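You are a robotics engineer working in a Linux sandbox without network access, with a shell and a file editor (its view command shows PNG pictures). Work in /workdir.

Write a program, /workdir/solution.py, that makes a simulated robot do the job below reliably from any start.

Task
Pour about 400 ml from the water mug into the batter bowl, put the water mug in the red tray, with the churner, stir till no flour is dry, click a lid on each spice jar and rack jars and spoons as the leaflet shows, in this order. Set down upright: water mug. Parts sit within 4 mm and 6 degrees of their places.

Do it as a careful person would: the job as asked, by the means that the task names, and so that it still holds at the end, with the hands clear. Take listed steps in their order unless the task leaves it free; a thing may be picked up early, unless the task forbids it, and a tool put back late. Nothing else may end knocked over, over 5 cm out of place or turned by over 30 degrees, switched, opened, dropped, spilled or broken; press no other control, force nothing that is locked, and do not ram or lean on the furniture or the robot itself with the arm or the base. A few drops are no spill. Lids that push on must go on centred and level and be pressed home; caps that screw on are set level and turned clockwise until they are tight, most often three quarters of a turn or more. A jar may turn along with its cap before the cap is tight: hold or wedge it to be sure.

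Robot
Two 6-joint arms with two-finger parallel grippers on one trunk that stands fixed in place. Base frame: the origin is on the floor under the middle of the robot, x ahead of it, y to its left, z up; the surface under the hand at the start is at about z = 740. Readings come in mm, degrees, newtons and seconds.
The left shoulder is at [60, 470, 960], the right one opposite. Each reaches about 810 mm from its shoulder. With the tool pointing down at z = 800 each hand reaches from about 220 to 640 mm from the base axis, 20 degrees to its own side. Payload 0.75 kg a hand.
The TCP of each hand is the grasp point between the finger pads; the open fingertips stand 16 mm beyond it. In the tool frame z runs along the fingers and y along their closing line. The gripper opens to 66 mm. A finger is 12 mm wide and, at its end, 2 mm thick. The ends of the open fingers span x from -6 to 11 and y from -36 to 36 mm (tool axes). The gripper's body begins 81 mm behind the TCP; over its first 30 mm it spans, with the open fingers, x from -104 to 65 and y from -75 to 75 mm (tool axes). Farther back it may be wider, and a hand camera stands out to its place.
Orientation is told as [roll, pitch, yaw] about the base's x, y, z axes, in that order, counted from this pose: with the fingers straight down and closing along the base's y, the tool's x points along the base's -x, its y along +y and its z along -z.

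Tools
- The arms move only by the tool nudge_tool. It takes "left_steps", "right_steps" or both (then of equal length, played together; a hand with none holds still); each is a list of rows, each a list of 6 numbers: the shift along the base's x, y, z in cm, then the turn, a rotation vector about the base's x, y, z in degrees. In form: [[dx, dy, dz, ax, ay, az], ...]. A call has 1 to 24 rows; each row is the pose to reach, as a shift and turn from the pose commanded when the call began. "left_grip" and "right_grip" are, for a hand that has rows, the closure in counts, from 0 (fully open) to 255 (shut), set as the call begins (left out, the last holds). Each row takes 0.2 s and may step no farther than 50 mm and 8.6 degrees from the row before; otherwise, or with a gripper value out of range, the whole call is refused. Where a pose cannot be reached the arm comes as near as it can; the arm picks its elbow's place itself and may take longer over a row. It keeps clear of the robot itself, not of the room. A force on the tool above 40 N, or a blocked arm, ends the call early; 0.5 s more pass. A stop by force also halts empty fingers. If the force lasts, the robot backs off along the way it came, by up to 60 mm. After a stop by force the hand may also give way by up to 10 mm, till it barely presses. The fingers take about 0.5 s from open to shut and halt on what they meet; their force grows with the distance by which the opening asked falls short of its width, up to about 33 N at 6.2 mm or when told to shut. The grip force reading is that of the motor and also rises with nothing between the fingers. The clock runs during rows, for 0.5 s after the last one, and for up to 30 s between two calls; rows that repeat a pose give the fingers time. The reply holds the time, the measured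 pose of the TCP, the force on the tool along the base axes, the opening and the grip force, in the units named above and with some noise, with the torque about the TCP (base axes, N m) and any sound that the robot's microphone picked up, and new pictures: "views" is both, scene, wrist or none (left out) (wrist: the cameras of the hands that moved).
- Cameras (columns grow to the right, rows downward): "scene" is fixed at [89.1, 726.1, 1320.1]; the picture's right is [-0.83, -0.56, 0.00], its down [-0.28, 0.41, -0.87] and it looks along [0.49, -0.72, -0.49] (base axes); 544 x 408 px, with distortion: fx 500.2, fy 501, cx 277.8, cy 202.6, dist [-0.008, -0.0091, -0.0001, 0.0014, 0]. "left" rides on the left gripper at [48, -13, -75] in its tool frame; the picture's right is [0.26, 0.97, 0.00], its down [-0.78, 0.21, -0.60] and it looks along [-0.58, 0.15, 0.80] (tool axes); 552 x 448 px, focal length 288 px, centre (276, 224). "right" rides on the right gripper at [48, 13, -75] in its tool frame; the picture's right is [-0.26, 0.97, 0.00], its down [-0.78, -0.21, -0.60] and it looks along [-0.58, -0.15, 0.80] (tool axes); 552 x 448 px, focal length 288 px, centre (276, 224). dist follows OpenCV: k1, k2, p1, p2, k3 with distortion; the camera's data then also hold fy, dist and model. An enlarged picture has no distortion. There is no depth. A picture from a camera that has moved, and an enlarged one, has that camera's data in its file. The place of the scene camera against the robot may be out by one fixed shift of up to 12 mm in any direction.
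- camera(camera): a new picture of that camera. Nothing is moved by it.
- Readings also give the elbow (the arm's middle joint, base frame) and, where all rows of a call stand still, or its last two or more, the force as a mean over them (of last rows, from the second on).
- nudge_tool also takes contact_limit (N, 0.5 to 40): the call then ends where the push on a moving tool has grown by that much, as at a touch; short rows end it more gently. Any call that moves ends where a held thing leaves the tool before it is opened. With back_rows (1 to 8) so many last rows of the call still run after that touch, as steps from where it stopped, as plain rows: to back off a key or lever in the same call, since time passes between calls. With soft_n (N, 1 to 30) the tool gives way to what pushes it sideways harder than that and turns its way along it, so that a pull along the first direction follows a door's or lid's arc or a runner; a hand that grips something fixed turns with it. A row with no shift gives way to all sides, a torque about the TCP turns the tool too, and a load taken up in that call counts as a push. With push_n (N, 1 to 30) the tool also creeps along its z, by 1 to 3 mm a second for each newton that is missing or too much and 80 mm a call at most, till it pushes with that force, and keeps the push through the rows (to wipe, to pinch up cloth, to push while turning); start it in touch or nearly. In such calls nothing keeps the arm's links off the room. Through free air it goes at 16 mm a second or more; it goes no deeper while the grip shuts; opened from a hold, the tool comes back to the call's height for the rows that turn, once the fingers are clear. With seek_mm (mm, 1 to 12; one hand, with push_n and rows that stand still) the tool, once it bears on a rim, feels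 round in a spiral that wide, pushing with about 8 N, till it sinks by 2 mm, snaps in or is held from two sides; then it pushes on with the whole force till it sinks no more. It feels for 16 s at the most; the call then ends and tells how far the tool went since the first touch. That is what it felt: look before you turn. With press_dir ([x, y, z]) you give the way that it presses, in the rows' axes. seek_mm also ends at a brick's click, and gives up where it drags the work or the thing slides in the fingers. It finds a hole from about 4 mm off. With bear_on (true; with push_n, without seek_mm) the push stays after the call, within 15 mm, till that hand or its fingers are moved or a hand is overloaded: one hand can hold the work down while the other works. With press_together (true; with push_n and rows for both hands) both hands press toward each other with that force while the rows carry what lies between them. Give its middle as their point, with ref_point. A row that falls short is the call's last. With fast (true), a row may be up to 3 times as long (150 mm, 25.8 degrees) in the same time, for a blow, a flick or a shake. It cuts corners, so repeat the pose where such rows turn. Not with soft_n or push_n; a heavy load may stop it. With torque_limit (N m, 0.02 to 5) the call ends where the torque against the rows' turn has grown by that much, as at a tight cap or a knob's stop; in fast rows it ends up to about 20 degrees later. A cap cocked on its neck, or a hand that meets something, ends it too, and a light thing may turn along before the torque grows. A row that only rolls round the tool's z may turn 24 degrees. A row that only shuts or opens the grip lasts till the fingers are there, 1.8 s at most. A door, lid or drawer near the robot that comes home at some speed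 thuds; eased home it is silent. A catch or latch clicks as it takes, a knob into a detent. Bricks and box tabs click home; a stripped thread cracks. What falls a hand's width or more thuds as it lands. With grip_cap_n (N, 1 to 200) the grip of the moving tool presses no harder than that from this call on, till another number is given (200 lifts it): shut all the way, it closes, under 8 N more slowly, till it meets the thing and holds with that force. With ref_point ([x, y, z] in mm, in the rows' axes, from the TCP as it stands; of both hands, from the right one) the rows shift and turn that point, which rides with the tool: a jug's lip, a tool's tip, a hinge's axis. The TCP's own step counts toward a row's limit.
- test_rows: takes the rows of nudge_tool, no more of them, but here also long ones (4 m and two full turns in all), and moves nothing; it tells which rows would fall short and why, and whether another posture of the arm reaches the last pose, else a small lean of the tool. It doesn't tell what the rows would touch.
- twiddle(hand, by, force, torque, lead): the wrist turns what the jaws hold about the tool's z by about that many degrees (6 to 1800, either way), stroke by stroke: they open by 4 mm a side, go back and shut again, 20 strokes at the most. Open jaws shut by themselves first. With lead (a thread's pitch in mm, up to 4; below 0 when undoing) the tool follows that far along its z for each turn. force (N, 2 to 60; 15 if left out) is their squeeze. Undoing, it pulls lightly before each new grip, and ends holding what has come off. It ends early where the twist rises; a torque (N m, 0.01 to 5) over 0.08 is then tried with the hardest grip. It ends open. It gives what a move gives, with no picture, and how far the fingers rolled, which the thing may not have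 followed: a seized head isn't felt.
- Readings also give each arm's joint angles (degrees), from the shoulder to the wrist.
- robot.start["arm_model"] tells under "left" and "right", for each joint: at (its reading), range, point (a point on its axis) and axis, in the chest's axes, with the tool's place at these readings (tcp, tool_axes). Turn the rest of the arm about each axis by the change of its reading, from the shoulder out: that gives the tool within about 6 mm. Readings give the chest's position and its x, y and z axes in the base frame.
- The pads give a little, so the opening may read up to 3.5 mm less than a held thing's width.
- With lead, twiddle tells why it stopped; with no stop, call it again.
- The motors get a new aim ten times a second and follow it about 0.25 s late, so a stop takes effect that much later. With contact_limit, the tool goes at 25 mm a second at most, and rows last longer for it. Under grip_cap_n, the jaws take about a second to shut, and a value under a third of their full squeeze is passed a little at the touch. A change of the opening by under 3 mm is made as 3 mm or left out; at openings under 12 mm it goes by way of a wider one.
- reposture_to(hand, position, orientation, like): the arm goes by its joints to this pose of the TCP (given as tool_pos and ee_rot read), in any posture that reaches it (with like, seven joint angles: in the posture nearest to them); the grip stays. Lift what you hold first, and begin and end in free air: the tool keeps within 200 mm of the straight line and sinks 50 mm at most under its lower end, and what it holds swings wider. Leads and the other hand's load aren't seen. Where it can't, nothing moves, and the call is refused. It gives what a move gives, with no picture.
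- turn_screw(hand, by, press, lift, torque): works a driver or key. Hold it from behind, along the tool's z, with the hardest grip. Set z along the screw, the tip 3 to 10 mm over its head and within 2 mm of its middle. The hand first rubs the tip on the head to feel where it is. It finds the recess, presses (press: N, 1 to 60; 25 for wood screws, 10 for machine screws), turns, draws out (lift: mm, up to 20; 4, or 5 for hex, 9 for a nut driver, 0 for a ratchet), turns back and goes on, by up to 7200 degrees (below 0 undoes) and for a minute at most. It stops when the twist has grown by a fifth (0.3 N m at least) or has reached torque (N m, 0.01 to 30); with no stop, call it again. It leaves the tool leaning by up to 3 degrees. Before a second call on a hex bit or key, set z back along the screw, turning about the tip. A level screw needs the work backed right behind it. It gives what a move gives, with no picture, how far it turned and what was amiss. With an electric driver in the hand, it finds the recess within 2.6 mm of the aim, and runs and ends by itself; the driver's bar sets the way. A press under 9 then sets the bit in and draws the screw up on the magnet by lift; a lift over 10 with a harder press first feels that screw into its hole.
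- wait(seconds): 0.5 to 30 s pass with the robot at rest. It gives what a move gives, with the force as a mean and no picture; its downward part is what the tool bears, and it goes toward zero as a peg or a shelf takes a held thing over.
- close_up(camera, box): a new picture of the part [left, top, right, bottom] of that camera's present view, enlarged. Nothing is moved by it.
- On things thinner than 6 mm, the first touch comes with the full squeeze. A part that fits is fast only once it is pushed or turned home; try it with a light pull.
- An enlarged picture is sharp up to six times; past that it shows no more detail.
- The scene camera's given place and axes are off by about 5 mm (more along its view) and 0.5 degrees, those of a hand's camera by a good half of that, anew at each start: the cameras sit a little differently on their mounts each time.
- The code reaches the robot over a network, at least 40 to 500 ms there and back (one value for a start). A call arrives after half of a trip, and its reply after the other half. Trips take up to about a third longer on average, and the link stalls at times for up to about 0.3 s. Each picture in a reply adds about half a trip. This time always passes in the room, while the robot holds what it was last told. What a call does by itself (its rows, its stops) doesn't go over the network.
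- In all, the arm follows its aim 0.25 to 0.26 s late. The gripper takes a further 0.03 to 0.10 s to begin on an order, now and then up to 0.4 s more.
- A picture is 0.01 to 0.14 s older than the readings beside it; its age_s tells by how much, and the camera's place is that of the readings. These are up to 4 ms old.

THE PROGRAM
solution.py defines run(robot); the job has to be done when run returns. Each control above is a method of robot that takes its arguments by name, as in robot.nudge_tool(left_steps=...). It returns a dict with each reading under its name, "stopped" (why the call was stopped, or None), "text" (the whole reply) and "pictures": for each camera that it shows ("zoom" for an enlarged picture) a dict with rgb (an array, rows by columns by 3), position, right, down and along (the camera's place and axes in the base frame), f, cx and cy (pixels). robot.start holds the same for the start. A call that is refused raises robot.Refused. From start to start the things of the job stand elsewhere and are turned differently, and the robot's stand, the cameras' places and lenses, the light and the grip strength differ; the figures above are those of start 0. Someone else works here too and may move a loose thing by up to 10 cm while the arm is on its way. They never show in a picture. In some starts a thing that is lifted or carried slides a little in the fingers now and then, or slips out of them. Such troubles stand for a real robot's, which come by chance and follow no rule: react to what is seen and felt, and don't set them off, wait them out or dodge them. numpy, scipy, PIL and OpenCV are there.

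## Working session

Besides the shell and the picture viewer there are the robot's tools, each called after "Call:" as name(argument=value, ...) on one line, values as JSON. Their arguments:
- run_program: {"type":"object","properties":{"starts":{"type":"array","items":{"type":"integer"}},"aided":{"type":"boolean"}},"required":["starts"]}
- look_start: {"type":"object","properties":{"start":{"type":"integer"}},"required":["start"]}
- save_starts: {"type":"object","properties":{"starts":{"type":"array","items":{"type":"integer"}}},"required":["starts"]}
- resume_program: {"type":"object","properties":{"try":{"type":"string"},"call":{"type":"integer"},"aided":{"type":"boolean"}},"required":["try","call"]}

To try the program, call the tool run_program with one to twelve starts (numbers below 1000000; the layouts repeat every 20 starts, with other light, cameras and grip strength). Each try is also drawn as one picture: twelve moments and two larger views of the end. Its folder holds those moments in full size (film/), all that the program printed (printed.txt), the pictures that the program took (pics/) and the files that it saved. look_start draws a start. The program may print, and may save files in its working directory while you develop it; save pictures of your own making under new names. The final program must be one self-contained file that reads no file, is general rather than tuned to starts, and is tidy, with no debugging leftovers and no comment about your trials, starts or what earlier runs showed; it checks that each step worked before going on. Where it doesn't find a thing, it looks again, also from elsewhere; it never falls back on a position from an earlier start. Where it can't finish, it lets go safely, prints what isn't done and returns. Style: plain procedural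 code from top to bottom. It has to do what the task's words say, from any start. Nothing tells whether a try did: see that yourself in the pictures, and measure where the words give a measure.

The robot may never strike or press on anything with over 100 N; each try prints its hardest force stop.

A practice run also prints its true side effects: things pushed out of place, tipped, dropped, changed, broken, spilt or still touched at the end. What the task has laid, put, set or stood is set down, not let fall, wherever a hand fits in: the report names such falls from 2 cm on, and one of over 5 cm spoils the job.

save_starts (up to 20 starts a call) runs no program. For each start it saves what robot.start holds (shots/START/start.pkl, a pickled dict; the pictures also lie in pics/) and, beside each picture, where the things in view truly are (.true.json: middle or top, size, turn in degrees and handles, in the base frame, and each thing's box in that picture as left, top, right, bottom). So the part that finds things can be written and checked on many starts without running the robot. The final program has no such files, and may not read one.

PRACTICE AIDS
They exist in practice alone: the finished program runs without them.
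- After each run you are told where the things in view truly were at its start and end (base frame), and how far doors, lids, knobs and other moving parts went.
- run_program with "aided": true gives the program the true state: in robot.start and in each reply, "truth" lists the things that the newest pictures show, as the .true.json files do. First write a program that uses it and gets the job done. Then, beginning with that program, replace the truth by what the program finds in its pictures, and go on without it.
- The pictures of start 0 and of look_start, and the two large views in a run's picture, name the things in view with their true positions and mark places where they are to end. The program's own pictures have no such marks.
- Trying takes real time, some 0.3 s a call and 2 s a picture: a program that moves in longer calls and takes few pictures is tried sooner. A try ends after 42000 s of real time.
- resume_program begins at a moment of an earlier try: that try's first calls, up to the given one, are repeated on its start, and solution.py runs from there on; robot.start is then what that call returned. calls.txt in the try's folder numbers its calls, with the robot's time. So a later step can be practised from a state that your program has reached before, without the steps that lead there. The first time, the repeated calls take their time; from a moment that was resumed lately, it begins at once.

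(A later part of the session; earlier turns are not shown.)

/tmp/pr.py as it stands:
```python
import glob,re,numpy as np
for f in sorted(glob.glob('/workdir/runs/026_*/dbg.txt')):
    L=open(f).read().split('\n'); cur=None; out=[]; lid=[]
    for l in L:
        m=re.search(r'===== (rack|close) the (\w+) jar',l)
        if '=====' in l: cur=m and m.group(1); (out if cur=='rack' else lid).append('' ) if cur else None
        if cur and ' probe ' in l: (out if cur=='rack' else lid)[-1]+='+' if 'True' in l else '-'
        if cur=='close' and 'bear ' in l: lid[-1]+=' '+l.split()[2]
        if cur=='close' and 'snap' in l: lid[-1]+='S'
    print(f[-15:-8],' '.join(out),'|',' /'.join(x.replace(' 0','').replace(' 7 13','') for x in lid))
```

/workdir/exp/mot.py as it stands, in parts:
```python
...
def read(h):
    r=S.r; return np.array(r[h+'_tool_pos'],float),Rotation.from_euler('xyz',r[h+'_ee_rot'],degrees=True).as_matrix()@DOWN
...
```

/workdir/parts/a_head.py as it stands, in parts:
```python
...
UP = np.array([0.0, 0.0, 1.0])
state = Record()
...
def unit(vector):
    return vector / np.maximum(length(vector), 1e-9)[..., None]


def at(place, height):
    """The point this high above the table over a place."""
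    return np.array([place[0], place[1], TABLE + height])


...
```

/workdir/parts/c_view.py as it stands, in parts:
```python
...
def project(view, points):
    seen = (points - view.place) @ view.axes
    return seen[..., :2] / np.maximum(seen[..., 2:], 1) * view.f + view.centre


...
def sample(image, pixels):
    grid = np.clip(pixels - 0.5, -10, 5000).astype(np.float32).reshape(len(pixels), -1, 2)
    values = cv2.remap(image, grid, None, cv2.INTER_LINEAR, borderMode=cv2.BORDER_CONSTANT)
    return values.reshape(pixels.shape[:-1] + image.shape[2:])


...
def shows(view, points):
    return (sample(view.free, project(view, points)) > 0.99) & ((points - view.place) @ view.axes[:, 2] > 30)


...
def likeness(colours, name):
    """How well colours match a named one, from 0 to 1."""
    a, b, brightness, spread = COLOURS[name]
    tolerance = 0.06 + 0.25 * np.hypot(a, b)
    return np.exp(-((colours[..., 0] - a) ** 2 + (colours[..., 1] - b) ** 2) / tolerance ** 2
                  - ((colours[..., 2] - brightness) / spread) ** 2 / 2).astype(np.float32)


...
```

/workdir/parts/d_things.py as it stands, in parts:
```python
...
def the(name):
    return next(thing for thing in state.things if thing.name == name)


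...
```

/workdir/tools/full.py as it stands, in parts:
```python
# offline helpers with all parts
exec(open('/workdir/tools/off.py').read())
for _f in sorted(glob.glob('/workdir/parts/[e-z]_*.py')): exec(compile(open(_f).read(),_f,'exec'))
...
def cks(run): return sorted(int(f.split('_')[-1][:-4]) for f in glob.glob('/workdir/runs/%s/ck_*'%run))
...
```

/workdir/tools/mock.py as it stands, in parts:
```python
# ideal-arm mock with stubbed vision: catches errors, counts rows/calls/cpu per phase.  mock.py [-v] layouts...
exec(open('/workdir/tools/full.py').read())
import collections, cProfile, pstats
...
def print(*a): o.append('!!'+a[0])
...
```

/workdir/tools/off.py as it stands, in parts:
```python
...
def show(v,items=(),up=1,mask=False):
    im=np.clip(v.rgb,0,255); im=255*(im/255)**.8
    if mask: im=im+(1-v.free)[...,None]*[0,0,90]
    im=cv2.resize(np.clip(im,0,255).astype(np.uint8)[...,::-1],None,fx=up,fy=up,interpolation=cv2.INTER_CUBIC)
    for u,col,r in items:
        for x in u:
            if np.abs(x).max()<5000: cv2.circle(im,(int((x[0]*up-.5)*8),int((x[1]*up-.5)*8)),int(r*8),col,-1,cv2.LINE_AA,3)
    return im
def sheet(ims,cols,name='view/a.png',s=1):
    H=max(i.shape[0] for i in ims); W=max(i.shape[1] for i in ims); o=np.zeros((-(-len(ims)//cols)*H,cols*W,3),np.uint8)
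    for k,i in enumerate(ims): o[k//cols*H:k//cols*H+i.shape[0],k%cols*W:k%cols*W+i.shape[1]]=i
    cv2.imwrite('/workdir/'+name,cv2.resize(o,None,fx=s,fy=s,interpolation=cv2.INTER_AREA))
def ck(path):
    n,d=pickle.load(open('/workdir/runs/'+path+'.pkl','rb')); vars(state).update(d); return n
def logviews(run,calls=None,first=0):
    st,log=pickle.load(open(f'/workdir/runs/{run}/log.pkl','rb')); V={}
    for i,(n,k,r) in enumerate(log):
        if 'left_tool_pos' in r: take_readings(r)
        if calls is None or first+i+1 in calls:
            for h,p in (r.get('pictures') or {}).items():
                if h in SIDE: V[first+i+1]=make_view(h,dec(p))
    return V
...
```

```bash
cd /workdir; cat > /tmp/sp2.py <<'E'
import glob,re,sys,numpy as np
np.set_printoptions(precision=1,suppress=True,linewidth=200)
for run in sys.argv[1:]:
  A=[]
  for f in sorted(glob.glob('/workdir/runs/%s_*/dbg.txt'%run)):
    L=open(f,errors='replace').read().split('\n'); on=False
    for i,l in enumerate(L):
        if '===== rack spoon' in l: on=True
        if not on: continue
        if 'GRIP spoon' in l: g=' '.join(l.split()[5:8])
        if ' gap ' in l: gap=re.sub(r' +',' ',l.split('gap')[1].split(']')[0])+']'
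        if 'PUT spoon' in l: put=' '.join(l.split()[5:7])+' '+l.split()[8]; low=None
        if ' lower ' in l: low=np.array(l.split('->')[1].split(']')[0].strip(' [').split(),float); F=l.split(']')[-2].strip(' [').split()[-1]
        if 'sight spoon' in l and ' lower ' in L[i-1]:
            m=re.findall(r'\[([^\]]*)\]',l); 
            if len(m)<3: continue
            d=np.array(m[1].split(),float); r=np.array(m[2].split(),float)
            bad='BAD' if any('off the middle' in x for x in L[i:i+4]) else ''
            print(f.split('/')[-2][9:],g,'|',gap,'|',put,'| held',low[:3],F,'| moved',d[:2],'%.1f'%r[2],bad); A.append(np.r_[low[:3],d[:2],r[2]])
  A=np.array(A); print(run,len(A),A.mean(0),A.std(0),np.median(A,0))
E
python /tmp/sp2.py 029; python /tmp/sp2.py 028 026 | grep "^02"
```

```text
102 tilt20 sw-9 c3.8 |  18.0 off [-4.9 -0. -0.5] | tilt20 sw-3 r653 | held [-0.  -1.4  0.4] 1.9 | moved [ 0.6 -1.4] -0.5 BAD
102 tilt20 sw-3 c3.4 |  20.1 off [-0.4 0. 1.4] | tilt20 sw-3 r653 | held [-2.  -1.1  2.7] 1.5 | moved [0.3 0.9] 1.4 
102 tilt20 sw97 c1.0 |  20.1 off [0.5 0.1 1. ] | tilt20 sw1 r652 | held [-1.3 -0.7  0.7] 1.9 | moved [ 0.  -0.2] 0.4 
103 tilt20 sw0 c0.0 |  20.3 off [0.3 0. 0.8] | tilt20 sw-17 r625 | held [-1.7 -0.1 -0. ] 2.2 | moved [ 0.9 -0.4] 0.9 
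103 tilt20 sw-11 c0.0 |  18.7 off [-2. 0.1 -0.2] | tilt20 sw-12 r611 | held [-0.7  1.4  0.8] 2.3 | moved [0.7 0.3] -0.9 
105 tilt20 sw67 c1.0 |  19.0 off [-2.4 0.1 1.6] | tilt20 sw-19 r598 | held [ 1.3 -0.6 -0.4] 3.9 | moved [2.2 0.6] 1.1 BAD
105 tilt20 sw-19 c2.2 |  20.2 off [-1.9 0.1 -0.5] | tilt20 sw-19 r597 | held [ 0.9 -0.1  0.2] 1.1 | moved [ 2.5 -0.7] 2.2 BAD
105 tilt20 sw-19 c2.1 |  19.6 off [-1.3 -0.1 0.4] | tilt20 sw-19 r597 | held [ 0.1 -1.1 -0.4] 2.3 | moved [ 1.7 -1.1] 1.9 
105 tilt10 sw-1 c0.0 |  20.2 off [-0.4 0.1 1.7] | tilt10 sw-14 r582 | held [ 1.3 -0.1 -1.1] 5.5 | moved [0.9 0.2] -0.2 
112 tilt20 sw0 c0.0 |  19.2 off [-0.2 0. 0.5] | tilt20 sw-17 r623 | held [ 1.   0.5 -0.2] 2.7 | moved [-0.4  0.1] 1.6 
112 tilt10 sw21 c0.0 |  17.1 off [-2. 0.1 1.6] | tilt10 sw-12 r609 | held [ 0.7  0.4 -1.1] 3. | moved [-0.5 -2.7] -0.5 
115 tilt20 sw90 c1.0 |  16.0 off [-1.6 -0. -1.9] | tilt20 sw-24 r596 | held [ 0.8  0.9 -1.6] 3.2 | moved [-4.2 -0.1] 0.2 BAD
115 tilt20 sw-24 c3.4 |  18.9 off [-0.5 -0.1 0.9] | tilt20 sw-24 r596 | held [ 0.9 -0.4 -1.7] 2.2 | moved [-0.6  0.1] 0.9 
115 tilt30 sw23 c2.4 |  19.2 off [-0.6 0. 1.6] | tilt30 sw-19 r576 | held [-2.4 -0.1  1.2] 1.7 | moved [-1.   0.3] 2.6 BAD
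115 tilt0 sw-19 c0.4 |  16.3 off [-5.4 0.1 -7.7] | tilt0 sw-19 r576 | held [-1.6  0.4  0.9] 2.7 | moved [-2.9 -2.1] -0.9 BAD
115 tilt0 sw-19 c1.3 |  19.2 off [-2.5 -0.1 2.1] | tilt0 sw-19 r576 | held [-0.7 -0.9 -1.4] 1.5 | moved [1.2 0.1] -0.4 
117 tilt20 sw-142 c1.7 |  20.5 off [-1.5 0. 4.5] | tilt20 sw-23 r597 | held [ 0.1 -1.4 -0.2] 2.6 | moved [3.6 0. ] -1.0 BAD
117 tilt20 sw-23 c2.8 |  19.5 off [ 1.4 -0.1 1.3] | tilt20 sw-23 r597 | held [-0.5 -1.  -0.4] 2.5 | moved [-0.7  3.1] 5.9 BAD
117 tilt20 sw-23 c0.8 |  20.5 off [ 1.5 -0. 1. ] | tilt20 sw-23 r597 | held [-1.3  0.7 -0.1] 2.6 | moved [ 0.1 -0.6] -0.6 
117 tilt20 sw0 c0.0 |  20.8 off [ 1.3 -0.1 1.5] | tilt20 sw-18 r577 | held [-0.9 -1.3  1.2] 1.8 | moved [-0.5  0.3] 0.3 
119 tilt20 sw103 c1.3 |  18.2 off [-2.6 0.1 2.8] | tilt20 sw-3 r659 | held [-0.8  0.5  0.3] 2.2 | moved [-0.4  0.3] 0.7 
119 tilt20 sw96 c2.5 |  16.8 off [-1.8 -0. -4.5] | tilt20 sw0 r659 | held [-0.3 -0.9  1.7] 2. | moved [-1.9  0.6] 0.7 
120 tilt20 sw0 c0.0 |  18.8 off [1.1 0. 0.7] | tilt20 sw-12 r641 | held [-0.1 -1.2 -0.6] 3.3 | moved [-0.5  0.3] 2.4 
120 tilt10 sw-3 c0.0 |  19.2 off [ 1.1 -0.1 0.4] | tilt10 sw-7 r631 | held [-0.4 -0.3 -0.7] 2.7 | moved [-0.5  0.5] 1.2 
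124 tilt20 sw0 c0.0 |  19.8 off [-0.6 0.1 -0.2] | tilt20 sw-26 r598 | held [ 0.6 -0.1  0.3] 1.4 | moved [0.3 0.7] -0.2 
124 tilt0 sw46 c0.2 |  20.2 off [-0.5 0.1 2.4] | tilt0 sw-21 r577 | held [-0.9 -0.3  0.2] 2. | moved [1.8 0.2] -0.1 
127 tilt20 sw42 c1.1 |  17.4 off [-4.3 -0.2 -2.4] | tilt20 sw-20 r601 | held [-1.  -0.4 -0.6] 3.2 | moved [-0.3  1.9] 3.1 
127 tilt0 sw12 c0.0 |  19.2 off [-2.9 0. -2.8] | tilt0 sw-15 r584 | held [ 0.5 -1.  -0.9] 3.8 | moved [ 1.1 -0.6] -0.0 
128 tilt20 sw-83 c1.4 |  17.9 off [-2.2 0. -3.2] | tilt20 sw-22 r606 | held [-1.6 -0.3  1.7] 1.5 | moved [-1.2 -0.8] -4.2 BAD
128 tilt20 sw-22 c4.1 |  19.2 off [ 0.6 -0.1 0.6] | tilt20 sw-22 r607 | held [-0.4 -0.3 -0.2] 2. | moved [0.4 1.8] 0.3 
128 tilt0 sw-37 c0.1 |  18.8 off [-0.5 0. -0.8] | tilt0 sw-17 r589 | held [-2.  -0.2  2.3] 2.8 | moved [-1.9 -1.6] -2.2 
133 tilt20 sw-143 c1.8 |  18.8 off [-1. -0.1 -1.4] | tilt20 sw-19 r615 | held [ 0.1 -0.5  1. ] 2.1 | moved [-1.5 -0.1] -0.6 
133 tilt20 sw-3 c0.0 |  20.6 off [ 0.4 -0.1 -0. ] | tilt20 sw-14 r599 | held [0.3 0.6 0.2] 4.3 | moved [ 0.4 -1. ] -1.1 
029 33 [-0.4 -0.3  0.1 -0.  -0.   0.4] [1.  0.7 1.1 1.5 1.1 1.7] [-0.4 -0.3  0.   0.   0.1  0.3]
028 24 [ 0.1 -0.1 -0.4  0.1  0.1  0.2] [0.7 0.8 0.7 1.3 1.4 2.1] [ 0.  -0.1 -0.2  0.5  0.2  0.2]
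026 34 [ 0.2 -0.  -0.2 -1.4  0.1  0.7] [0.7 0.6 0.9 2.3 1.5 2.4] [ 0.2  0.  -0.3 -0.8  0.2  0.8]
```

```bash
cd /workdir; python /tmp/pr.py | cut -c1-200; grep -a -h " bear 25" runs/029_*/dbg.txt runs/028_*/dbg.txt | sed 's/  */ /g; s/\[ /[/g' | awk '{print $5, $6,$7,$8,"F",$11}' | tr -d '[]' | sort -k1,1 -k4,4n | awk '{a[$1]=a[$1]" "$4}END{for(k in a)print k, a[k]}'; grep -n "def put_lid_on" -A32 old9/h_spices.py | tail -22
```

```text
start60 + + + + + ------+ | +S 18 /+S 18 /+S 18 /+ 18S 12 /+ 18 12S 20 /+ 7S 13
start61 + + + --+ + + | + 18S 12 /+ 18S 12 /+ 18S 12 /+S 7 /+ 18 12S 20 /+S 18
start62 ---+ + + + + --+ | + 18 12S 20 /+ 18 12S 20 /+ 7S 13 /+ 18S 12 /+S 18 /+ 7S 13
start63 + + + --+ -------++-----+----+ + | + 18 12S 20 /+ 18S 12 /+ 18S 12 /+ 18 12S 20 /+ 18S 12 /+ 18S 12
start66 + --+ --+ -+ + --+ | + 18 12S 20 /+ 7S 13 /+ 18S /+ 18S 12 /+ 18S 12 /+ 18 12S 20
start69 + + + + + + | + 18S 12 /+ 18 12S 20 /+ 18S 12 /+ 7S 13 /+ 7S 13 /+S 7
start71 -+ --+ + + + + | + 18 12S 20 /+S 18 /+ 18S 12 /+ 18 12S 20 /+ 18S /+S 18
start72 --+ -----+ + + -+-----+-------+ + | +S 7 /+ 18 12S 20 /+ 18 12S 20 /+ 18S 12 /+S 7 /+S 7
start75 + + + + + --+ | + 18 12S 20 /+ 7S 13 /+ 18 12S 20 /+ 18S 12 /+ 18S 12 /+ 18S 12
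start77 ---+ --+ + ----+ + + | + 7S 13 /+ 18 12S 20 /+ 18 12S 20 /+ 7S 13 /+S 18 /+ 18S 12
start78 + ----+ + --+ --+ + | + 18 12S 20 /+ 18S 12 /+ 18 12S 20 /+ 18S 12 /+ 7S 13 /+ 18S 12
start79 + -+ ----+ + --+ + | +S 7 /+ 18S 12 /+ 18S 12 /+ 18S 12 /+ 7S 13 /+ 7S 13
0  -25.3 -22.7 -21.5 -21.1 -20.5 -20. -19.8 -17.7 -15.2 -12.9 -12.7 -11. -11. -10.2 -9.1 -8.6 -7.8 -7.5 -7.2 -7.1 -6.7 -6.6 -6.6 -6.5 -6.5 -5.9 -4.8 -4.5 -4.3 -3.7 -3.5 -2.9 -2.7 -2.3 -1.4
1  -21.4 -21.2 -13.4 -12.1 -12.1 -11.8 -11.4 -11.4 -11. -10.8 -10.3 -9.9 -9.9 -9.8 -9.5 -8.9 -8.7 -8.5 -8.2 -8.2 -8.1 -7.6 -7.5 -7.4 -7.4 -7.2 -7.1 -7. -6.9 -6.5 -6.5 -6.3 -6.3 -6.2 -6.1 -5.9 -5.7 -5.7 -5.6 -5.6 -5.4 -5.3 -5.2 -5.2 -5.1 -5. -4.9 -4.8 -4.7 -4.7 -4.6 -4.5 -4.2 -4.2 -4.2 -4.2 -4.2 -4.2 -4.1 -4.1 -4. -3.9 -3.9 -3.9 -3.8 -3.8 -3.8 -3.8 -3.6 -3.6 -3.6 -3.6 -3.6 -3.6 -3.5 -3.5 -3.4 -3.3 -3.3 -3.2 -3.2 -3.1 -3.1 -3.1 -3.1 -3.1 -3. -3. -3. -2.9 -2.9 -2.9 -2.8 -2.7 -2.7 -2.5 -2.5 -2.5 -2.5 -2.4 -2.4 -2.4 -2.2 -2.1 -1.9 -1.7
```

```bash
cd /workdir; cat parts/c_view.py | sed -n 1,110p
```

```text
# ---------------------------------------------------------------- pictures

# Colours as log(R/G), log(B/G) and log(G), each less the table's, then the spread in brightness.
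COLOURS = {
    'turmeric': (0.47, -1.13, -0.1, 0.5), 'chilli': (1.1, -0.13, -0.93, 0.5), 'mustard': (0.35, 0.05, -1.1, 0.45),
    'salt': (0.17, 0.15, 0.28, 0.2), 'cumin': (0.37, -0.23, -0.48, 0.35), 'coriander': (0.07, -0.45, -0.27, 0.4),
    'steel': (0.19, 0.11, -0.1, 0.7), 'china': (0.19, 0.16, 0.0, 0.5), 'teak': (0.59, -0.45, -0.75, 0.7),
    'mug': (0.19, 0.10, -0.8, 0.5), 'flour': (0.22, -0.04, 0.22, 0.3), 'wood': (0.54, -0.31, -0.45, 0.6),
    'rim': (0.19, 0.11, -0.3, 1.3), 'red': (1.28, -0.17, -1.1, 0.5), 'table': (0.0, 0.0, -0.1, 0.9),
}
GLINT = (0.19, 0.12, 0.3)
SPICES = ('turmeric', 'chilli', 'mustard', 'salt', 'cumin', 'coriander')
SEARCH_AREA = np.array([[180.0, -740.0], [850.0, 620.0]])
FINGER = np.array([[x, y, z] for z, half, inner, outer in ((16, 6, 0, 2), (-25, 13, 0, 18), (-62, 24, 1, 32))
                   for x in (-half, half) for y in (inner, outer)], float)


def camera_pose(view, errors=None):
    """Place and axes of a hand camera, its mounting error included."""
    arm = state.arms[view.hand]
    errors = arm.errors if errors is None else errors
    point, axes = tool_pose(view.hand, view.q, errors)
    return point + axes @ (arm.mount[0] + errors[11:14]), axes @ arm.mount[1] @ turn(errors[14:17])


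def project(view, points):
    seen = (points - view.place) @ view.axes
    return seen[..., :2] / np.maximum(seen[..., 2:], 1) * view.f + view.centre


def back_project(view, pixels, height):
    rays = np.c_[(pixels - view.centre) / view.f, np.ones(len(pixels))] @ view.axes.T
    return view.place + rays * ((TABLE + height - view.place[2]) / np.minimum(rays[:, 2], -0.05))[:, None]


def sample(image, pixels):
    grid = np.clip(pixels - 0.5, -10, 5000).astype(np.float32).reshape(len(pixels), -1, 2)
    values = cv2.remap(image, grid, None, cv2.INTER_LINEAR, borderMode=cv2.BORDER_CONSTANT)
    return values.reshape(pixels.shape[:-1] + image.shape[2:])


def hide(view, points, margin):
    """Leave the outline of these points out of a view's usable part."""
    hull = cv2.convexHull(np.clip(project(view, points), -5000, 5000).astype(np.int32))
    cv2.fillConvexPoly(view.free, hull, 0)
    cv2.polylines(view.free, [hull], True, 0, 2 * margin)


def finger_points(gap, side):
    return (FINGER + [0, gap / 2, 0]) * [1, side, 1]


def blank_view(hand, q, lens):
    """A hand camera's view without its picture; `free` marks the pixels that fingers and load leave."""
    arm = state.arms[hand]
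    view = Record(hand=hand, q=q, f=lens['f'], centre=np.array([lens['cx'], lens['cy']]), sightings=[])
    view.place, view.axes = camera_pose(view)
    view.free = np.pad(np.ones(np.array(lens['rgb'].shape[:2]) - 6, np.float32), 3)
    point, axes = tool_pose(hand, q)
    for side in (-1, 1):
        hide(view, point + finger_points(arm.gap, side) @ axes.T, 10)
    view.past_fingers = view.free.copy()
    for part in BULK[arm.load.kind] if arm.load else ():
        hide(view, point + to_world(arm.grasp, part_points(*part)) @ axes.T, 8)
    return view


def shows(view, points):
    return (sample(view.free, project(view, points)) > 0.99) & ((points - view.place) @ view.axes[:, 2] > 30)


def make_view(hand, picture):
    arm = state.arms[hand]
    axes = camera_axes(picture) @ arm.mount[1].T
    view = blank_view(hand, nominal_joints(hand, picture['position'] - axes @ arm.mount[0], axes, arm.q), picture)
    view.rgb = cv2.GaussianBlur(picture['rgb'].astype(np.float32), (0, 0), 0.6)
    logs = np.log(view.rgb + 4)
    view.colour = np.dstack([logs[..., 0] - logs[..., 1], logs[..., 2] - logs[..., 1], logs[..., 1]])
    spots = project(view, table_grid(8))
    seen = sample(view.colour, spots)[sample(view.free, spots) > 0.99]
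    green = seen[(seen[:, 0] < -0.07) & (seen[:, 1] < -0.04) & (seen[:, 1] > -0.45) & (seen[:, 2] > 3.9)]
    if len(green) > 40:
        arm.table_colour = np.median(green, axis=0)
    view.colour -= arm.table_colour
    view.colour[view.rgb.min(2) > 225] = GLINT
    return view


def table_grid(step):
    return np.stack(np.meshgrid(*[np.arange(a, b, step) for a, b in SEARCH_AREA.T], [TABLE], indexing='ij'), -1)[:, :, 0]


def likeness(colours, name):
    """How well colours match a named one, from 0 to 1."""
    a, b, brightness, spread = COLOURS[name]
    tolerance = 0.06 + 0.25 * np.hypot(a, b)
    return np.exp(-((colours[..., 0] - a) ** 2 + (colours[..., 1] - b) ** 2) / tolerance ** 2
                  - ((colours[..., 2] - brightness) / spread) ** 2 / 2).astype(np.float32)


# ------------------------------------------------------------- calibration

# Joint offsets, base shift, base tilt, camera shift and camera turn.
ERROR_SPREAD = np.array([0.7, 0.7, 0.7, 2, 2, 3, 6, 6, 6, 0.3, 0.3, 2, 2, 2, 0.3, 0.3, 0.3])


def camera_slopes(view):
    """How the camera shifts and turns (radians) with each of its arm's errors."""
    def change(errors):
```

```bash
cd /workdir; sed -n 225,466p parts/d_things.py; cat tools/off.py
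```

```text
    normals = unit(project(view, points + 0.2 * tangents) - pixels)[:, ::-1] * [1, -1]
    normals *= np.sign(((project(view, points + 0.2 * outs) - pixels) * normals).sum(1))[:, None]
    steps = np.arange(-reach - 3, reach + 3.01, 0.5)
    across = pixels[:, None] + steps[:, None] * normals[:, None]
    rgb = sample(view.rgb, across)
    contrast = np.pad(length(rgb[:, 2:] - rgb[:, :-2]), ((0, 0), (1, 1)))
    if colour:
        colours = sample(view.colour, across)
        inside = colours[..., 2] / 1.6 if colour == 'pale' else likeness(colours, colour)
        drop = inside[:, 2:-10] - inside[:, 10:-2]
    else:
        drop = contrast[:, 6:-6] / 25
    index = np.arange(len(points))
    peak = (drop * (1 - 0.4 * (steps[6:-6] / reach) ** 2)).argmax(1)
    found = drop[index, peak] > 0.2
    window = peak[:, None] + np.arange(3, 10)
    peak = window[index, contrast[index[:, None], window].argmax(1)]
    before, top, after = (contrast[index, peak + k] for k in (-1, 0, 1))
    offset = steps[peak] + 0.5 * np.clip(0.5 * (before - after) / np.minimum(before - 2 * top + after, -1e-6), -1, 1)
    edges = pixels + offset[:, None] * normals
    return edges, normals, found & (sample(view.free, edges) > 0.99)


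def edge_misfit(view, points, edges, normals):
    """Pixels from projected points to their edges, and how that changes as each point moves."""
    seen = (points - view.place) @ view.axes
    slope = np.c_[normals, -(normals * seen[:, :2]).sum(1) / seen[:, 2]] * view.f / seen[:, 2:]
    return ((project(view, points) - edges) * normals).sum(1), slope @ view.axes.T


def shows_past(view, vessel, points):
    """Which points a jar or the mug leaves in sight."""
    radius, top = BULK[vessel.kind][0][4:]
    rays = view.place - points
    nearest = ((vessel.origin - points) * rays)[..., :2].sum(-1) / np.maximum((rays[..., :2] ** 2).sum(-1), 1)
    over_top = (vessel.origin[2] + top - points[..., 2]) / np.maximum(rays[..., 2], 1)
    passing = points + np.clip(nearest, 0, np.maximum(over_top, 0))[..., None] * rays - vessel.origin
    return (over_top <= 0) | (length(passing[..., :2]) > radius + 2)


def in_sight(view, thing, points):
    """Which points of a thing show in a view, with no jar or mug in front of them."""
    shown = shows(view, points)
    for other in known_things():
        if other.kind in ('jar', 'capped', 'mug') and other.number != thing.number:
            shown &= shows_past(view, other, points)
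    return shown


def sight(view, thing, spread, reaches=(8, 4, 2.5), pivot=np.zeros(3)):
    """Fit a thing's outline to one view. It may shift (mm) along its axes and turn about a pivot by about `spread`."""
    fit = Record(origin=thing.origin, axes=thing.axes, thing=thing)
    change = np.zeros(6)
    prior = np.maximum(np.array(spread, float), 1e-3) ** -2
    for reach in reaches:
        pieces = outline(thing, to_local(fit, view.place))
        local = np.concatenate([piece[1] for piece in pieces])
        shown = in_sight(view, thing, to_world(fit, local))
        if shown.sum() < 10:
            return None
        traced = [trace(view, colour, to_world(fit, p), t @ fit.axes.T, o @ fit.axes.T, reach if colour else min(reach, 3))
                  for colour, p, t, o in pieces]
        edges, normals, found = (np.concatenate(part) for part in zip(*traced))
        found &= shown
        for _ in range(3):
            misfit, slope = edge_misfit(view, to_world(fit, local), edges, normals)
            slope = slope @ fit.axes
            rows = np.c_[slope, np.radians(np.cross(local - pivot, slope))]
            weighted = rows.T * found / (1 + (3 * misfit / reach) ** 2)
            change = change - np.linalg.solve(weighted @ rows + np.diag(prior), weighted @ misfit + prior * change)
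            fit.axes = thing.axes @ turn(change[3:])
            fit.origin = to_world(thing, pivot + change[:3]) - fit.axes @ pivot
    good = found & (abs(misfit) < 0.6 + 2 * EDGE_NOISE[thing.kind])
    fit.local, fit.edges, fit.normals = local[good], edges[good], normals[good]
    fit.shown, fit.match = shown.mean(), good.sum() / shown.sum()
    return fit


def convincing(fit):
    """The rack's labels repeat, so it has to match closely, but little of it need show."""
    match, share = {'rack': (0.85, 0.15), 'tray': (0.6, 0.3)}.get(fit and fit.thing.kind, (0.6, 0.45))
    return fit is not None and fit.match > match and fit.shown * fit.match > share


def loosen(thing, shift, yaw):
    """Forget where a thing is to within this much."""
    index = 34 + 3 * thing.number + np.arange(3)
    state.spread[index, index] += np.array([shift, shift, yaw]) ** 2


def absorb(views):
    """Refine the arms' errors and the things' places by the sightings in these views."""
    prior = np.linalg.inv(state.spread)
    moved = np.zeros(len(prior))
    jitter = np.diag(np.array([0.4] * 3 + [np.radians(0.08)] * 3) ** -2)
    for width in (8, 4, 2, 1.2):
        information, pull = prior.copy(), prior @ moved
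        for view in views:
            rows, misfits, weights = [], [], []
            for fit in view.sightings:
                points = to_world(fit.thing, fit.local)
                misfit, slope = edge_misfit(view, points, fit.edges, fit.normals)
                row = np.zeros((len(points), 6 + len(prior)))
                row[:, :6] = -np.c_[slope, np.cross(points - view.place, slope)]
                row[:, 40 + 3 * fit.thing.number:][:, :3] = \
                    np.c_[slope[:, :2], np.radians(np.cross(points - fit.thing.origin, slope)[:, 2])]
                noise = EDGE_NOISE[fit.thing.kind]
                misfit -= BLUR_SHARE * misfit.mean()
                rows.append(row - BLUR_SHARE * row.mean(0))
                misfits.append(misfit)
                weights.append(0.3 / noise ** 2 / (1 + (misfit / (width * 2 * noise)) ** 2))
            if not rows:
                continue
            rows = np.concatenate(rows)
            rows[:, 6:][:, error_slice(view.hand)] = rows[:, :6] @ camera_slopes(view)
            weighted = rows.T * np.concatenate(weights)
            square, push = weighted @ rows, weighted @ np.concatenate(misfits)
            share = square[6:, :6] @ np.linalg.inv(square[:6, :6] + jitter)
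            information += square[6:, 6:] - share @ square[:6, 6:]
            pull += push[6:] - share @ push[:6]
        step = -np.linalg.solve(information, pull)
        moved += step
        adjust_errors(step, views)
        for thing, (x, y, yaw) in zip(state.things, step[34:].reshape(-1, 3)):
            thing.origin, thing.axes = thing.origin + [x, y, 0], rot_z(yaw) @ thing.axes
    state.spread = np.linalg.inv(information)


def list_things():
    """Each thing is 'lost' till its place is 'known'; it may then be 'held', and a lid on its jar is 'used'."""
    names = [(kind, kind) for kind in ('rack', 'tray', 'bowl', 'mug', 'churner')] + [('jar', name) for name in SPICES] \
        + [('spoon', 'spoon %d' % n) for n in (1, 2)] + [('lid', 'lid %d' % n) for n in range(1, 7)]
    state.things = [Record(number=number, kind=kind, name=name, origin=at((0, 0), 0), axes=np.eye(3),
                           status='lost', support=None, home=None, snapped=False) for number, (kind, name) in enumerate(names)]


def sightings_of(thing, views, shift):
    fits = [sight(view, thing, (shift, shift, shift / 2, 0, 0, shift / 2)) for view in views
            if thing.kind != 'bowl' and unit(view.place - thing.origin)[2] > 0.5]
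    return [fit for fit in fits if convincing(fit)]


def match_rim(views, origin, reach, step):
    """Search near a place for the faint rim of the glass bowl: how clearly it shows, and where the bowl stands."""
    shifts = np.arange(-reach, reach + 0.1, step)
    places = origin + np.stack(np.meshgrid(shifts, shifts, [0]), -1).reshape(-1, 1, 3)
    outs = np.array([direction(angle) for angle in range(0, 360, 3)])
    total, count = 0, 20
    for view in views:
        rings = [places + (BOWL_RIM + out) * outs + (BOWL_HEIGHT - 2) * UP for out in (-0.7, 1.3, 3, 5)]
        rim, edge, near, far = (sample(view.rgb, project(view, ring)) for ring in rings)
        shown = shows(view, rings[1])
        total = total + ((np.minimum(length(rim - edge), 14) - np.minimum(length(near - far), 14)) * shown).sum(1)
        count = count + shown.sum(1)
    return (total / count).max(), places[(total / count).argmax(), 0]


def head_first(churner, views):
    """The churner's axes with x toward its head, the end that is fluted."""
    roughness = {}
    for end in (1, -1):
        patch = to_world(churner, [[(end * x, y, 26) for y in np.linspace(-9, 9, 19)] for x in (96, 100, 104)])
        looks = [sample(view.colour, project(view, patch))[..., 2].mean(0) for view in views
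                 if shows(view, patch).all() and unit(view.place - patch[1, 9])[2] > 0.7]
        roughness[end] = np.mean([abs(np.diff(look[::2], 2)).mean() for look in looks] or [np.nan])
    return churner.axes @ rot_z(180 if roughness[-1] > roughness[1] else 0)


def handle_first(mug, views):
    """The mug's axes with x toward its handle: a bar that differs from what lies on both its sides."""
    yaws = np.arange(0, 360, 3)
    points = mug.origin + MUG_HANDLE[:, :1] * np.array([direction(yaw) for yaw in yaws])[:, None] + MUG_HANDLE[:, 1:] * UP
    total, count = np.zeros(len(yaws)), 12
    for view in views:
        if unit(view.place - mug.origin)[2] > 0.5:
            aside = 10 * unit(np.cross(np.gradient(points, axis=1), points - view.place))
            bar, left, right = (sample(view.colour, project(view, points + k * aside)) * [3, 3, 1] for k in (0, 1, -1))
            to_left, to_right, between = np.minimum(length(np.array([bar - left, bar - right, left - right])), 0.6)
            shown = shows(view, points + aside) & shows(view, points - aside) & shows_past(view, mug, points)
            total, count = total + ((np.minimum(to_left, to_right) - between / 2) * shown).sum(1), count + shown.sum(1)
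    return rot_z(yaws[(total / count).argmax()])


def guesses(thing, views):
    """Places and axes that a lost thing may have. Jars hide much of a rack that is in use."""
    ruled_out, in_use = [], thing.kind == 'rack' and thing.home
    if in_use:
        yield thing.origin, thing.axes
    for _ in range(3):
        score, place, yaw = search(thing, views, ruled_out)
        if score < (0.1 if in_use else 0.22):
            return
        ruled_out.append(place)
        yield place, rot_z(yaw)


def place_things(views):
    """Search the views for all lost things. Gives those that were found."""
    lost = [thing for thing in state.things if thing.status == 'lost']
    for thing in lost:
        if thing.kind == 'spoon' and thing.home:
            thing.support = the('rack')
        if thing.kind == 'bowl' and thing.home:
            clarity, place = match_rim([view for view in views if unit(view.place - thing.origin)[2] > 0.7][:3]
                                       or views[:1], thing.origin, 110, 2)
            if clarity > 1.8:
                thing.origin, thing.status = place, 'known'
                continue
        for place, axes in guesses(thing, views):
            trial = posed(thing, place, axes)
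            if thing.support and side_distance(thing.support, place) < 0:
                trial.origin = at(place, RACK_FLOOR if thing.support.kind == 'rack' else TRAY_FLOOR)
            else:
                trial.support = None
            if thing.kind == 'mug':
                trial.axes = handle_first(trial, views)
            if thing.kind == 'bowl' or sightings_of(trial, views, 8):
                thing.origin, thing.support, thing.status = trial.origin, trial.support, 'known'
                thing.axes = head_first(trial, views) if thing.kind == 'churner' else trial.axes
                break
    return [thing for thing in lost if thing.status == 'known']


def find_leaflet(views):
    state.leaflet = None
    score, place, yaw = search(Record(kind='leaflet', support=None), views, [])
    if score > 0.3:
        state.leaflet = Record(origin=place, axes=rot_z(yaw))


def calibrate(views):
    """Find all things in the survey and fit the arms' errors and the places to it."""
    calibrate_roughly(views)
    for _ in range(2):
        list_things()
        find_leaflet(views)
        place_things(views)
        for shift in (8, 2):
            state.spread = np.diag(np.r_[np.tile(ERROR_SPREAD, 2), np.full(3 * len(state.things), 20)] ** 2)
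            for view in views:
                view.sightings = [fit for thing in known_things() for fit in sightings_of(thing, [view], shift)]
            absorb(views)
# offline helpers: exec this, then load(run)
import pickle,json,sys,glob,time
for _f in sorted(glob.glob('/workdir/parts/[a-c]_*.py'))+sorted(glob.glob('/workdir/parts/d_*.py')): exec(compile(open(_f).read(),_f,'exec'))
np.set_printoptions(precision=2, suppress=True, linewidth=200)
def dec(p): return dict(p,rgb=cv2.imdecode(p['rgb'],1)) if p['rgb'].ndim<3 else p
class Fake:
    def __init__(s,st): s.start=st
    def reposture_to(s,**k): return s.start
def load(run,limit=999):
    st,log=pickle.load(open(f'/workdir/runs/{run}/log.pkl','rb')); start_arms(Fake(st)); state.views=[]; state.things=[]; state.table_colour={}
    truth={}
    for t in st.get('truth',[]): truth[(t['name'],tuple(t.get('centre',t.get('top'))))]=t
    for n,k,r in log:
        if 'left_tool_pos' in r: take_readings(r)
        for t in r.get('truth',[]): truth[(t['name'],tuple(t.get('centre',t.get('top'))))]=t
        if n=='camera' and k['camera']!='scene' and len(state.views)<limit: state.views.append(make_view(k['camera'],dec(r['pictures'][k['camera']])))
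    state.log=log
    return list(truth.values())
def show(v,items=(),up=1,mask=False):
    im=np.clip(v.rgb,0,255); im=255*(im/255)**.8
    if mask: im=im+(1-v.free)[...,None]*[0,0,90]
    im=cv2.resize(np.clip(im,0,255).astype(np.uint8)[...,::-1],None,fx=up,fy=up,interpolation=cv2.INTER_CUBIC)
    for u,col,r in items:
        for x in u:
            if np.abs(x).max()<5000: cv2.circle(im,(int((x[0]*up-.5)*8),int((x[1]*up-.5)*8)),int(r*8),col,-1,cv2.LINE_AA,3)
    return im
def sheet(ims,cols,name='view/a.png',s=1):
    H=max(i.shape[0] for i in ims); W=max(i.shape[1] for i in ims); o=np.zeros((-(-len(ims)//cols)*H,cols*W,3),np.uint8)
    for k,i in enumerate(ims): o[k//cols*H:k//cols*H+i.shape[0],k%cols*W:k%cols*W+i.shape[1]]=i
    cv2.imwrite('/workdir/'+name,cv2.resize(o,None,fx=s,fy=s,interpolation=cv2.INTER_AREA))
def ck(path):
    n,d=pickle.load(open('/workdir/runs/'+path+'.pkl','rb')); vars(state).update(d); return n
def logviews(run,calls=None,first=0):
    st,log=pickle.load(open(f'/workdir/runs/{run}/log.pkl','rb')); V={}
    for i,(n,k,r) in enumerate(log):
        if 'left_tool_pos' in r: take_readings(r)
        if calls is None or first+i+1 in calls:
            for h,p in (r.get('pictures') or {}).items():
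                if h in SIDE: V[first+i+1]=make_view(h,dec(p))
    return V
def over(v,t,f=None,**k):
    it=[(project(v,to_world(t,np.concatenate([p[1] for p in outline(t,to_local(t,v.place))]))),(255,0,0),1)]
    return show(v,it+([(f.edges,(0,0,255),1)] if f else []),**k)
```

```bash
cd /workdir; sed -n 62,175p parts/d_things.py; sed -n 1,4p runs/029_start128/dbg.txt | cut -c1-200; grep -a SURVEY runs/029_start128/dbg.txt | cut -c1-200
```

```text
    return thing.origin + np.asarray(points, float) @ thing.axes.T


def to_local(thing, points):
    return (points - thing.origin) @ thing.axes


def yaw_of(thing):
    return heading(thing.axes[:, 0])


def things_of(kind):
    return [thing for thing in state.things if thing.kind == kind]


def the(name):
    return next(thing for thing in state.things if thing.name == name)


def known_things(*but):
    return [thing for thing in state.things if thing.status == 'known' and not any(thing is other for other in but)]


def posed(thing, origin, axes):
    """A stand-in for a thing in another pose."""
    return Record(**{**vars(thing), 'origin': origin, 'axes': axes})


def part_points(x0, x1, y0, y1, margin, top):
    around = np.array([direction(angle) for angle in range(0, 360, 45)])
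    return np.concatenate([np.array([x, y, z]) + margin * around for x in np.linspace(x0, x1, 1 + int((x1 - x0) / 30 + 0.9))
                           for y in np.linspace(y0, y1, 1 + int((y1 - y0) / 30 + 0.9)) for z in (0, top)])


def bulk_points(thing):
    """Points on the foot and the top of a thing, in its frame."""
    return np.concatenate([part_points(*part) for part in BULK[thing.kind]])


def box_distance(x, y, x0, x1, y0, y1):
    return np.hypot(x - np.clip(x, x0, x1), y - np.clip(y, y0, y1))


def side_distance(thing, points):
    """Distance of points from a thing as seen from above."""
    local = to_local(thing, points)
    return np.min([box_distance(local[..., 0], local[..., 1], *part[:4]) - part[4] for part in BULK[thing.kind]], 0)


def plan_view(views, colour, height):
    """How much each table cell looks like a colour at this height, over all views."""
    grid = table_grid(CELL) + height * UP
    total, seen = np.zeros(grid.shape[:2]), np.zeros(grid.shape[:2])
    for view in views:
        pixels, rays = project(view, grid), view.place - grid
        weight = sample(view.free, pixels) * np.clip(2.5 * unit(rays)[..., 2] - 1, 0, 1)
        total += weight * sample(likeness(view.colour, colour), pixels)
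        seen += weight
    return total / (seen + 0.1)


def search(thing, views, ruled_out):
    """The best match for a thing on the table, outside the known ones: score, place and yaw."""
    grid = table_grid(CELL)
    room = np.ones(grid.shape[:2], bool)
    for place in ruled_out:
        room &= length(grid - at(place, 0)) > 30
    if state.leaflet:
        local = to_local(state.leaflet, grid)
        room &= (local[..., 0] < -10) | (abs(local[..., 1]) > LEAFLET_HALF + 10)
    for other in known_things():
        if other is not thing.support and other.support is not thing:
            room &= side_distance(other, grid) > 8
    patches = PATCHES[thing.kind]
    maps = {key: plan_view(views, key[0] or thing.name, key[1]) for key in {patch[1:3] for patch in patches}}
    reach = max(max(-patch[3], patch[4]) + patch[5] + patch[7] for patch in patches)
    x, y = np.mgrid[-reach // CELL:1 - -reach // CELL, -reach // CELL:1 - -reach // CELL] * CELL
    best = (-9, None, 0)
    for yaw in SEARCH_TURNS.get(thing.kind, [0]):
        u, v, _ = np.tensordot(rot_z(-yaw), [x, y, 0 * x], 1)
        kernels = dict.fromkeys(maps, 0)
        for weight, colour, height, x0, x1, half, inner, outer in patches:
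            gap = box_distance(u, v, x0, x1, -half, half)
            patch = (gap >= inner) & (gap <= outer)
            kernels[colour, height] = kernels[colour, height] + weight * patch / patch.sum()
        score = room * sum(cv2.filter2D(maps[key], -1, kernels[key], borderType=cv2.BORDER_CONSTANT) for key in maps)
        cell = np.unravel_index(score.argmax(), score.shape)
        if score[cell] > best[0]:
            best = (score[cell], grid[cell], yaw)
    return best


# ---------------------------------------------------------------- outlines
# An outline is a list of pieces: colour inside, points, their tangents and outward directions.

def arc(colour, radius, height, angles, centre=(0, 0)):
    out = np.array([direction(angle) for angle in angles])
    return colour, np.r_[centre, height] + radius * out, np.cross(UP, out), out


def line(colour, start, end, out, count):
    start, end = np.array(start, float), np.array(end, float)
    points = np.linspace(start, end, count + 2)[1:-1]
    return colour, points, np.tile(unit(end - start), (count, 1)), np.tile(np.array(out, float), (count, 1))


def rod(colour, start, end, radius, eye, count):
    """Both sides of a round bar as seen from the eye."""
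    start, end = np.array(start, float), np.array(end, float)
    along = unit(end - start)
    toward = eye - start - along * ((eye - start) @ along)
    sine = min(radius / length(toward), 0.9)
    outs = [sine * unit(toward) + s * np.sqrt(1 - sine ** 2) * np.cross(along, unit(toward)) for s in (1, -1)]
    return [line(colour, start + radius * out, end + radius * out, out, count) for out in outs]
[2] ===== find the things sim 1.5 cpu 0.4 wall 0.0
[25] SURVEY [] [array([-0.2,  0.6, -0.7,  0. ,  2.6, -0.9]), array([-0.5,  0.2,  0.2,  1.2,  1.4, -3.5])]
[25] ===== pour the water sim 63.2 cpu 38.1 wall 4.5
[26]   sight mug match 0.95 shown 0.90 [ 0.8 -0.6 -0.8] [-0.  -0.   1.9] d 291.4
[25] SURVEY [] [array([-0.2,  0.6, -0.7,  0. ,  2.6, -0.9]), array([-0.5,  0.2,  0.2,  1.2,  1.4, -3.5])]
```

```bash
cd /workdir; cat > /tmp/s128.py <<'E'
exec(open('/workdir/tools/full.py').read())
run='029_start128'; n=ck(run+'/ck_%d'%cks(run)[1]); V=logviews(run,range(1,n+1))
s=the('salt'); print(s.origin,[ (t.name,t.origin[:2].round()) for t in state.things if t.kind=='lid'])
true=at((309,68),0); ims=[]
for c,v in V.items():
    for name,p in (('true',true),('false',s.origin)):
        P=p+34*UP
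        if shows(v,P[None])[0]:
            u=project(v,P).astype(int); col=sample(v.colour,project(v,P[None]+[[0,0,0],[5,0,0],[0,5,0]])).mean(0)
            print(c,v.hand,name,col,v.rgb[u[1],u[0]].round(),'%.2f'%likeness(col,'salt'),'%.2f'%unit(v.place-p)[2])
            im=np.pad(show(v),((60,60),(60,60),(0,0)))[u[1]:u[1]+120,u[0]:u[0]+120].copy(); cv2.putText(im,'%d %s'%(c,name),(2,12),0,.4,(0,0,255)); ims.append(im)
sheet(ims,8,s=1.3)
E
python /tmp/s128.py
```

```text
Traceback (most recent call last):
  File "/tmp/s128.py", line 2, in <module>
    run='029_start128'; n=ck(run+'/ck_%d'%cks(run)[1]); V=logviews(run,range(1,n+1))
                                                          ~~~~~~~~^^^^^^^^^^^^^^^^^^
  File "<string>", line 36, in logviews
TypeError: argument of type 'NoneType' is not iterable
```

View /workdir/view/a.png

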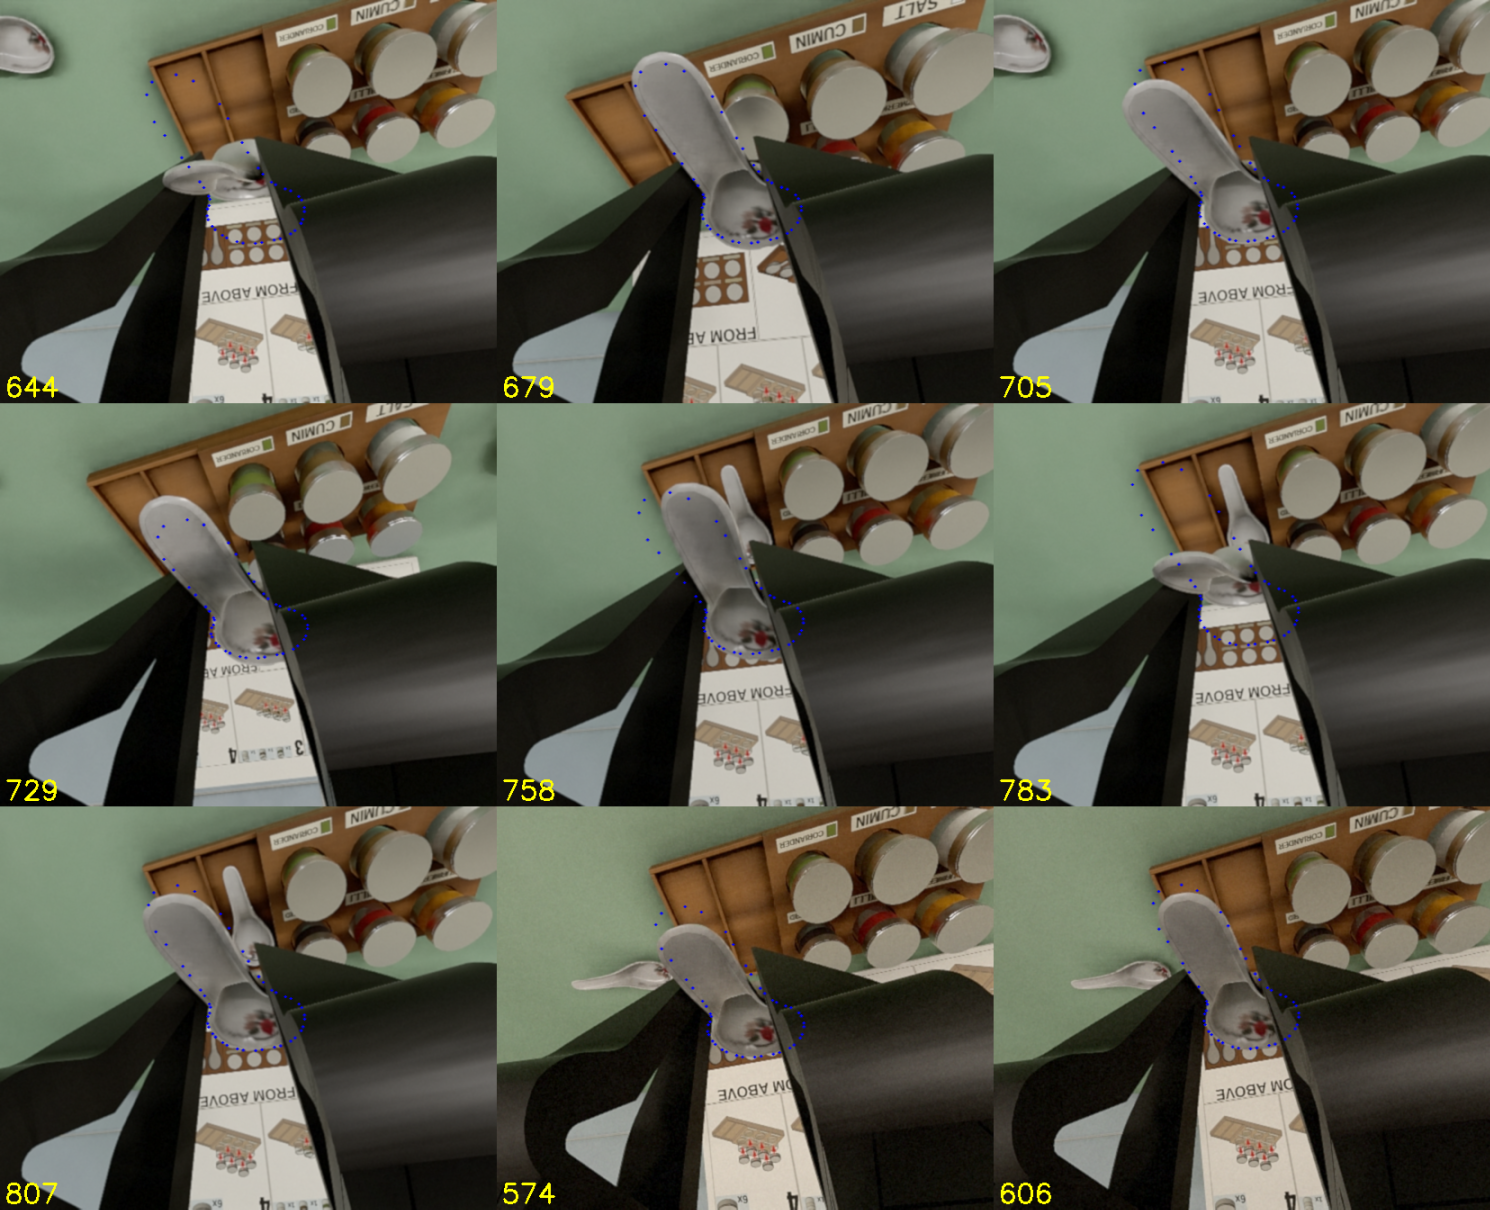

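```bash
cd /workdir; sed -i "s/        if 'left_tool_pos' in r: take_readings(r)\n        if calls/X/" tools/off.py; python - <<'E'
s=open('/workdir/tools/off.py').read()
s=s.replace("    for i,(n,k,r) in enumerate(log):\n","    for i,(n,k,r) in enumerate(log):\n        if r is None: continue\n")
open('/workdir/tools/off.py','w').write(s)
E
sed -i 's/cks(run)\[1\])/cks(run)[1])/' /tmp/s128.py; ls runs/029_start128/ | grep ck_ | head -30 | tr '\n' ' '; python /tmp/s128.py
```

```text
ck_101.pkl ck_111.pkl ck_130.pkl ck_137.pkl ck_194.pkl ck_2.pkl ck_213.pkl ck_224.pkl ck_232.pkl ck_242.pkl ck_25.pkl ck_250.pkl ck_277.pkl ck_297.pkl ck_30.pkl ck_306.pkl ck_309.pkl ck_320.pkl ck_333.pkl ck_360.pkl ck_380.pkl ck_39.pkl ck_44.pkl [ 240.23 -338.74  740.  ] [('lid 1', array([ 342., -340.])), ('lid 2', array([ 385., -470.])), ('lid 3', array([327., -62.])), ('lid 4', array([ 507., -110.])), ('lid 5', array([244., -76.])), ('lid 6', array([304.,  60.]))]
5 right false [0.19 0.12 0.3 ] [253. 255. 255.] 0.90 0.96
6 right false [0.19 0.12 0.3 ] [246. 254. 255.] 0.90 0.92
9 right true [0.19 0.12 0.3 ] [233. 250. 247.] 0.90 0.78
10 right false [0.17 0.13 0.16] [182. 191. 193.] 0.81 0.93
12 right true [0.17 0.11 0.29] [226. 245. 242.] 0.91 0.56
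13 right false [0.19 0.12 0.3 ] [254. 254. 254.] 0.90 0.94
14 right true [0.14 0.1  0.26] [209. 227. 225.] 0.78 0.61
16 left true [0.19 0.12 0.3 ] [255. 255. 255.] 0.90 0.99
17 left true [0.19 0.12 0.3 ] [238. 241. 241.] 0.90 0.99
20 left true [0.19 0.12 0.3 ] [248. 250. 250.] 0.90 0.98
23 left true [0.16 0.12 0.31] [238. 240. 240.] 0.89 0.83
23 left false [-0.04 -0.05 -0.25] [ 93. 117.  98.] 0.00 0.47
24 left true [0.14 0.11 0.32] [207. 216. 212.] 0.80 0.61
25 left true [0.17 0.11 0.3 ] [228. 238. 235.] 0.91 0.60
```

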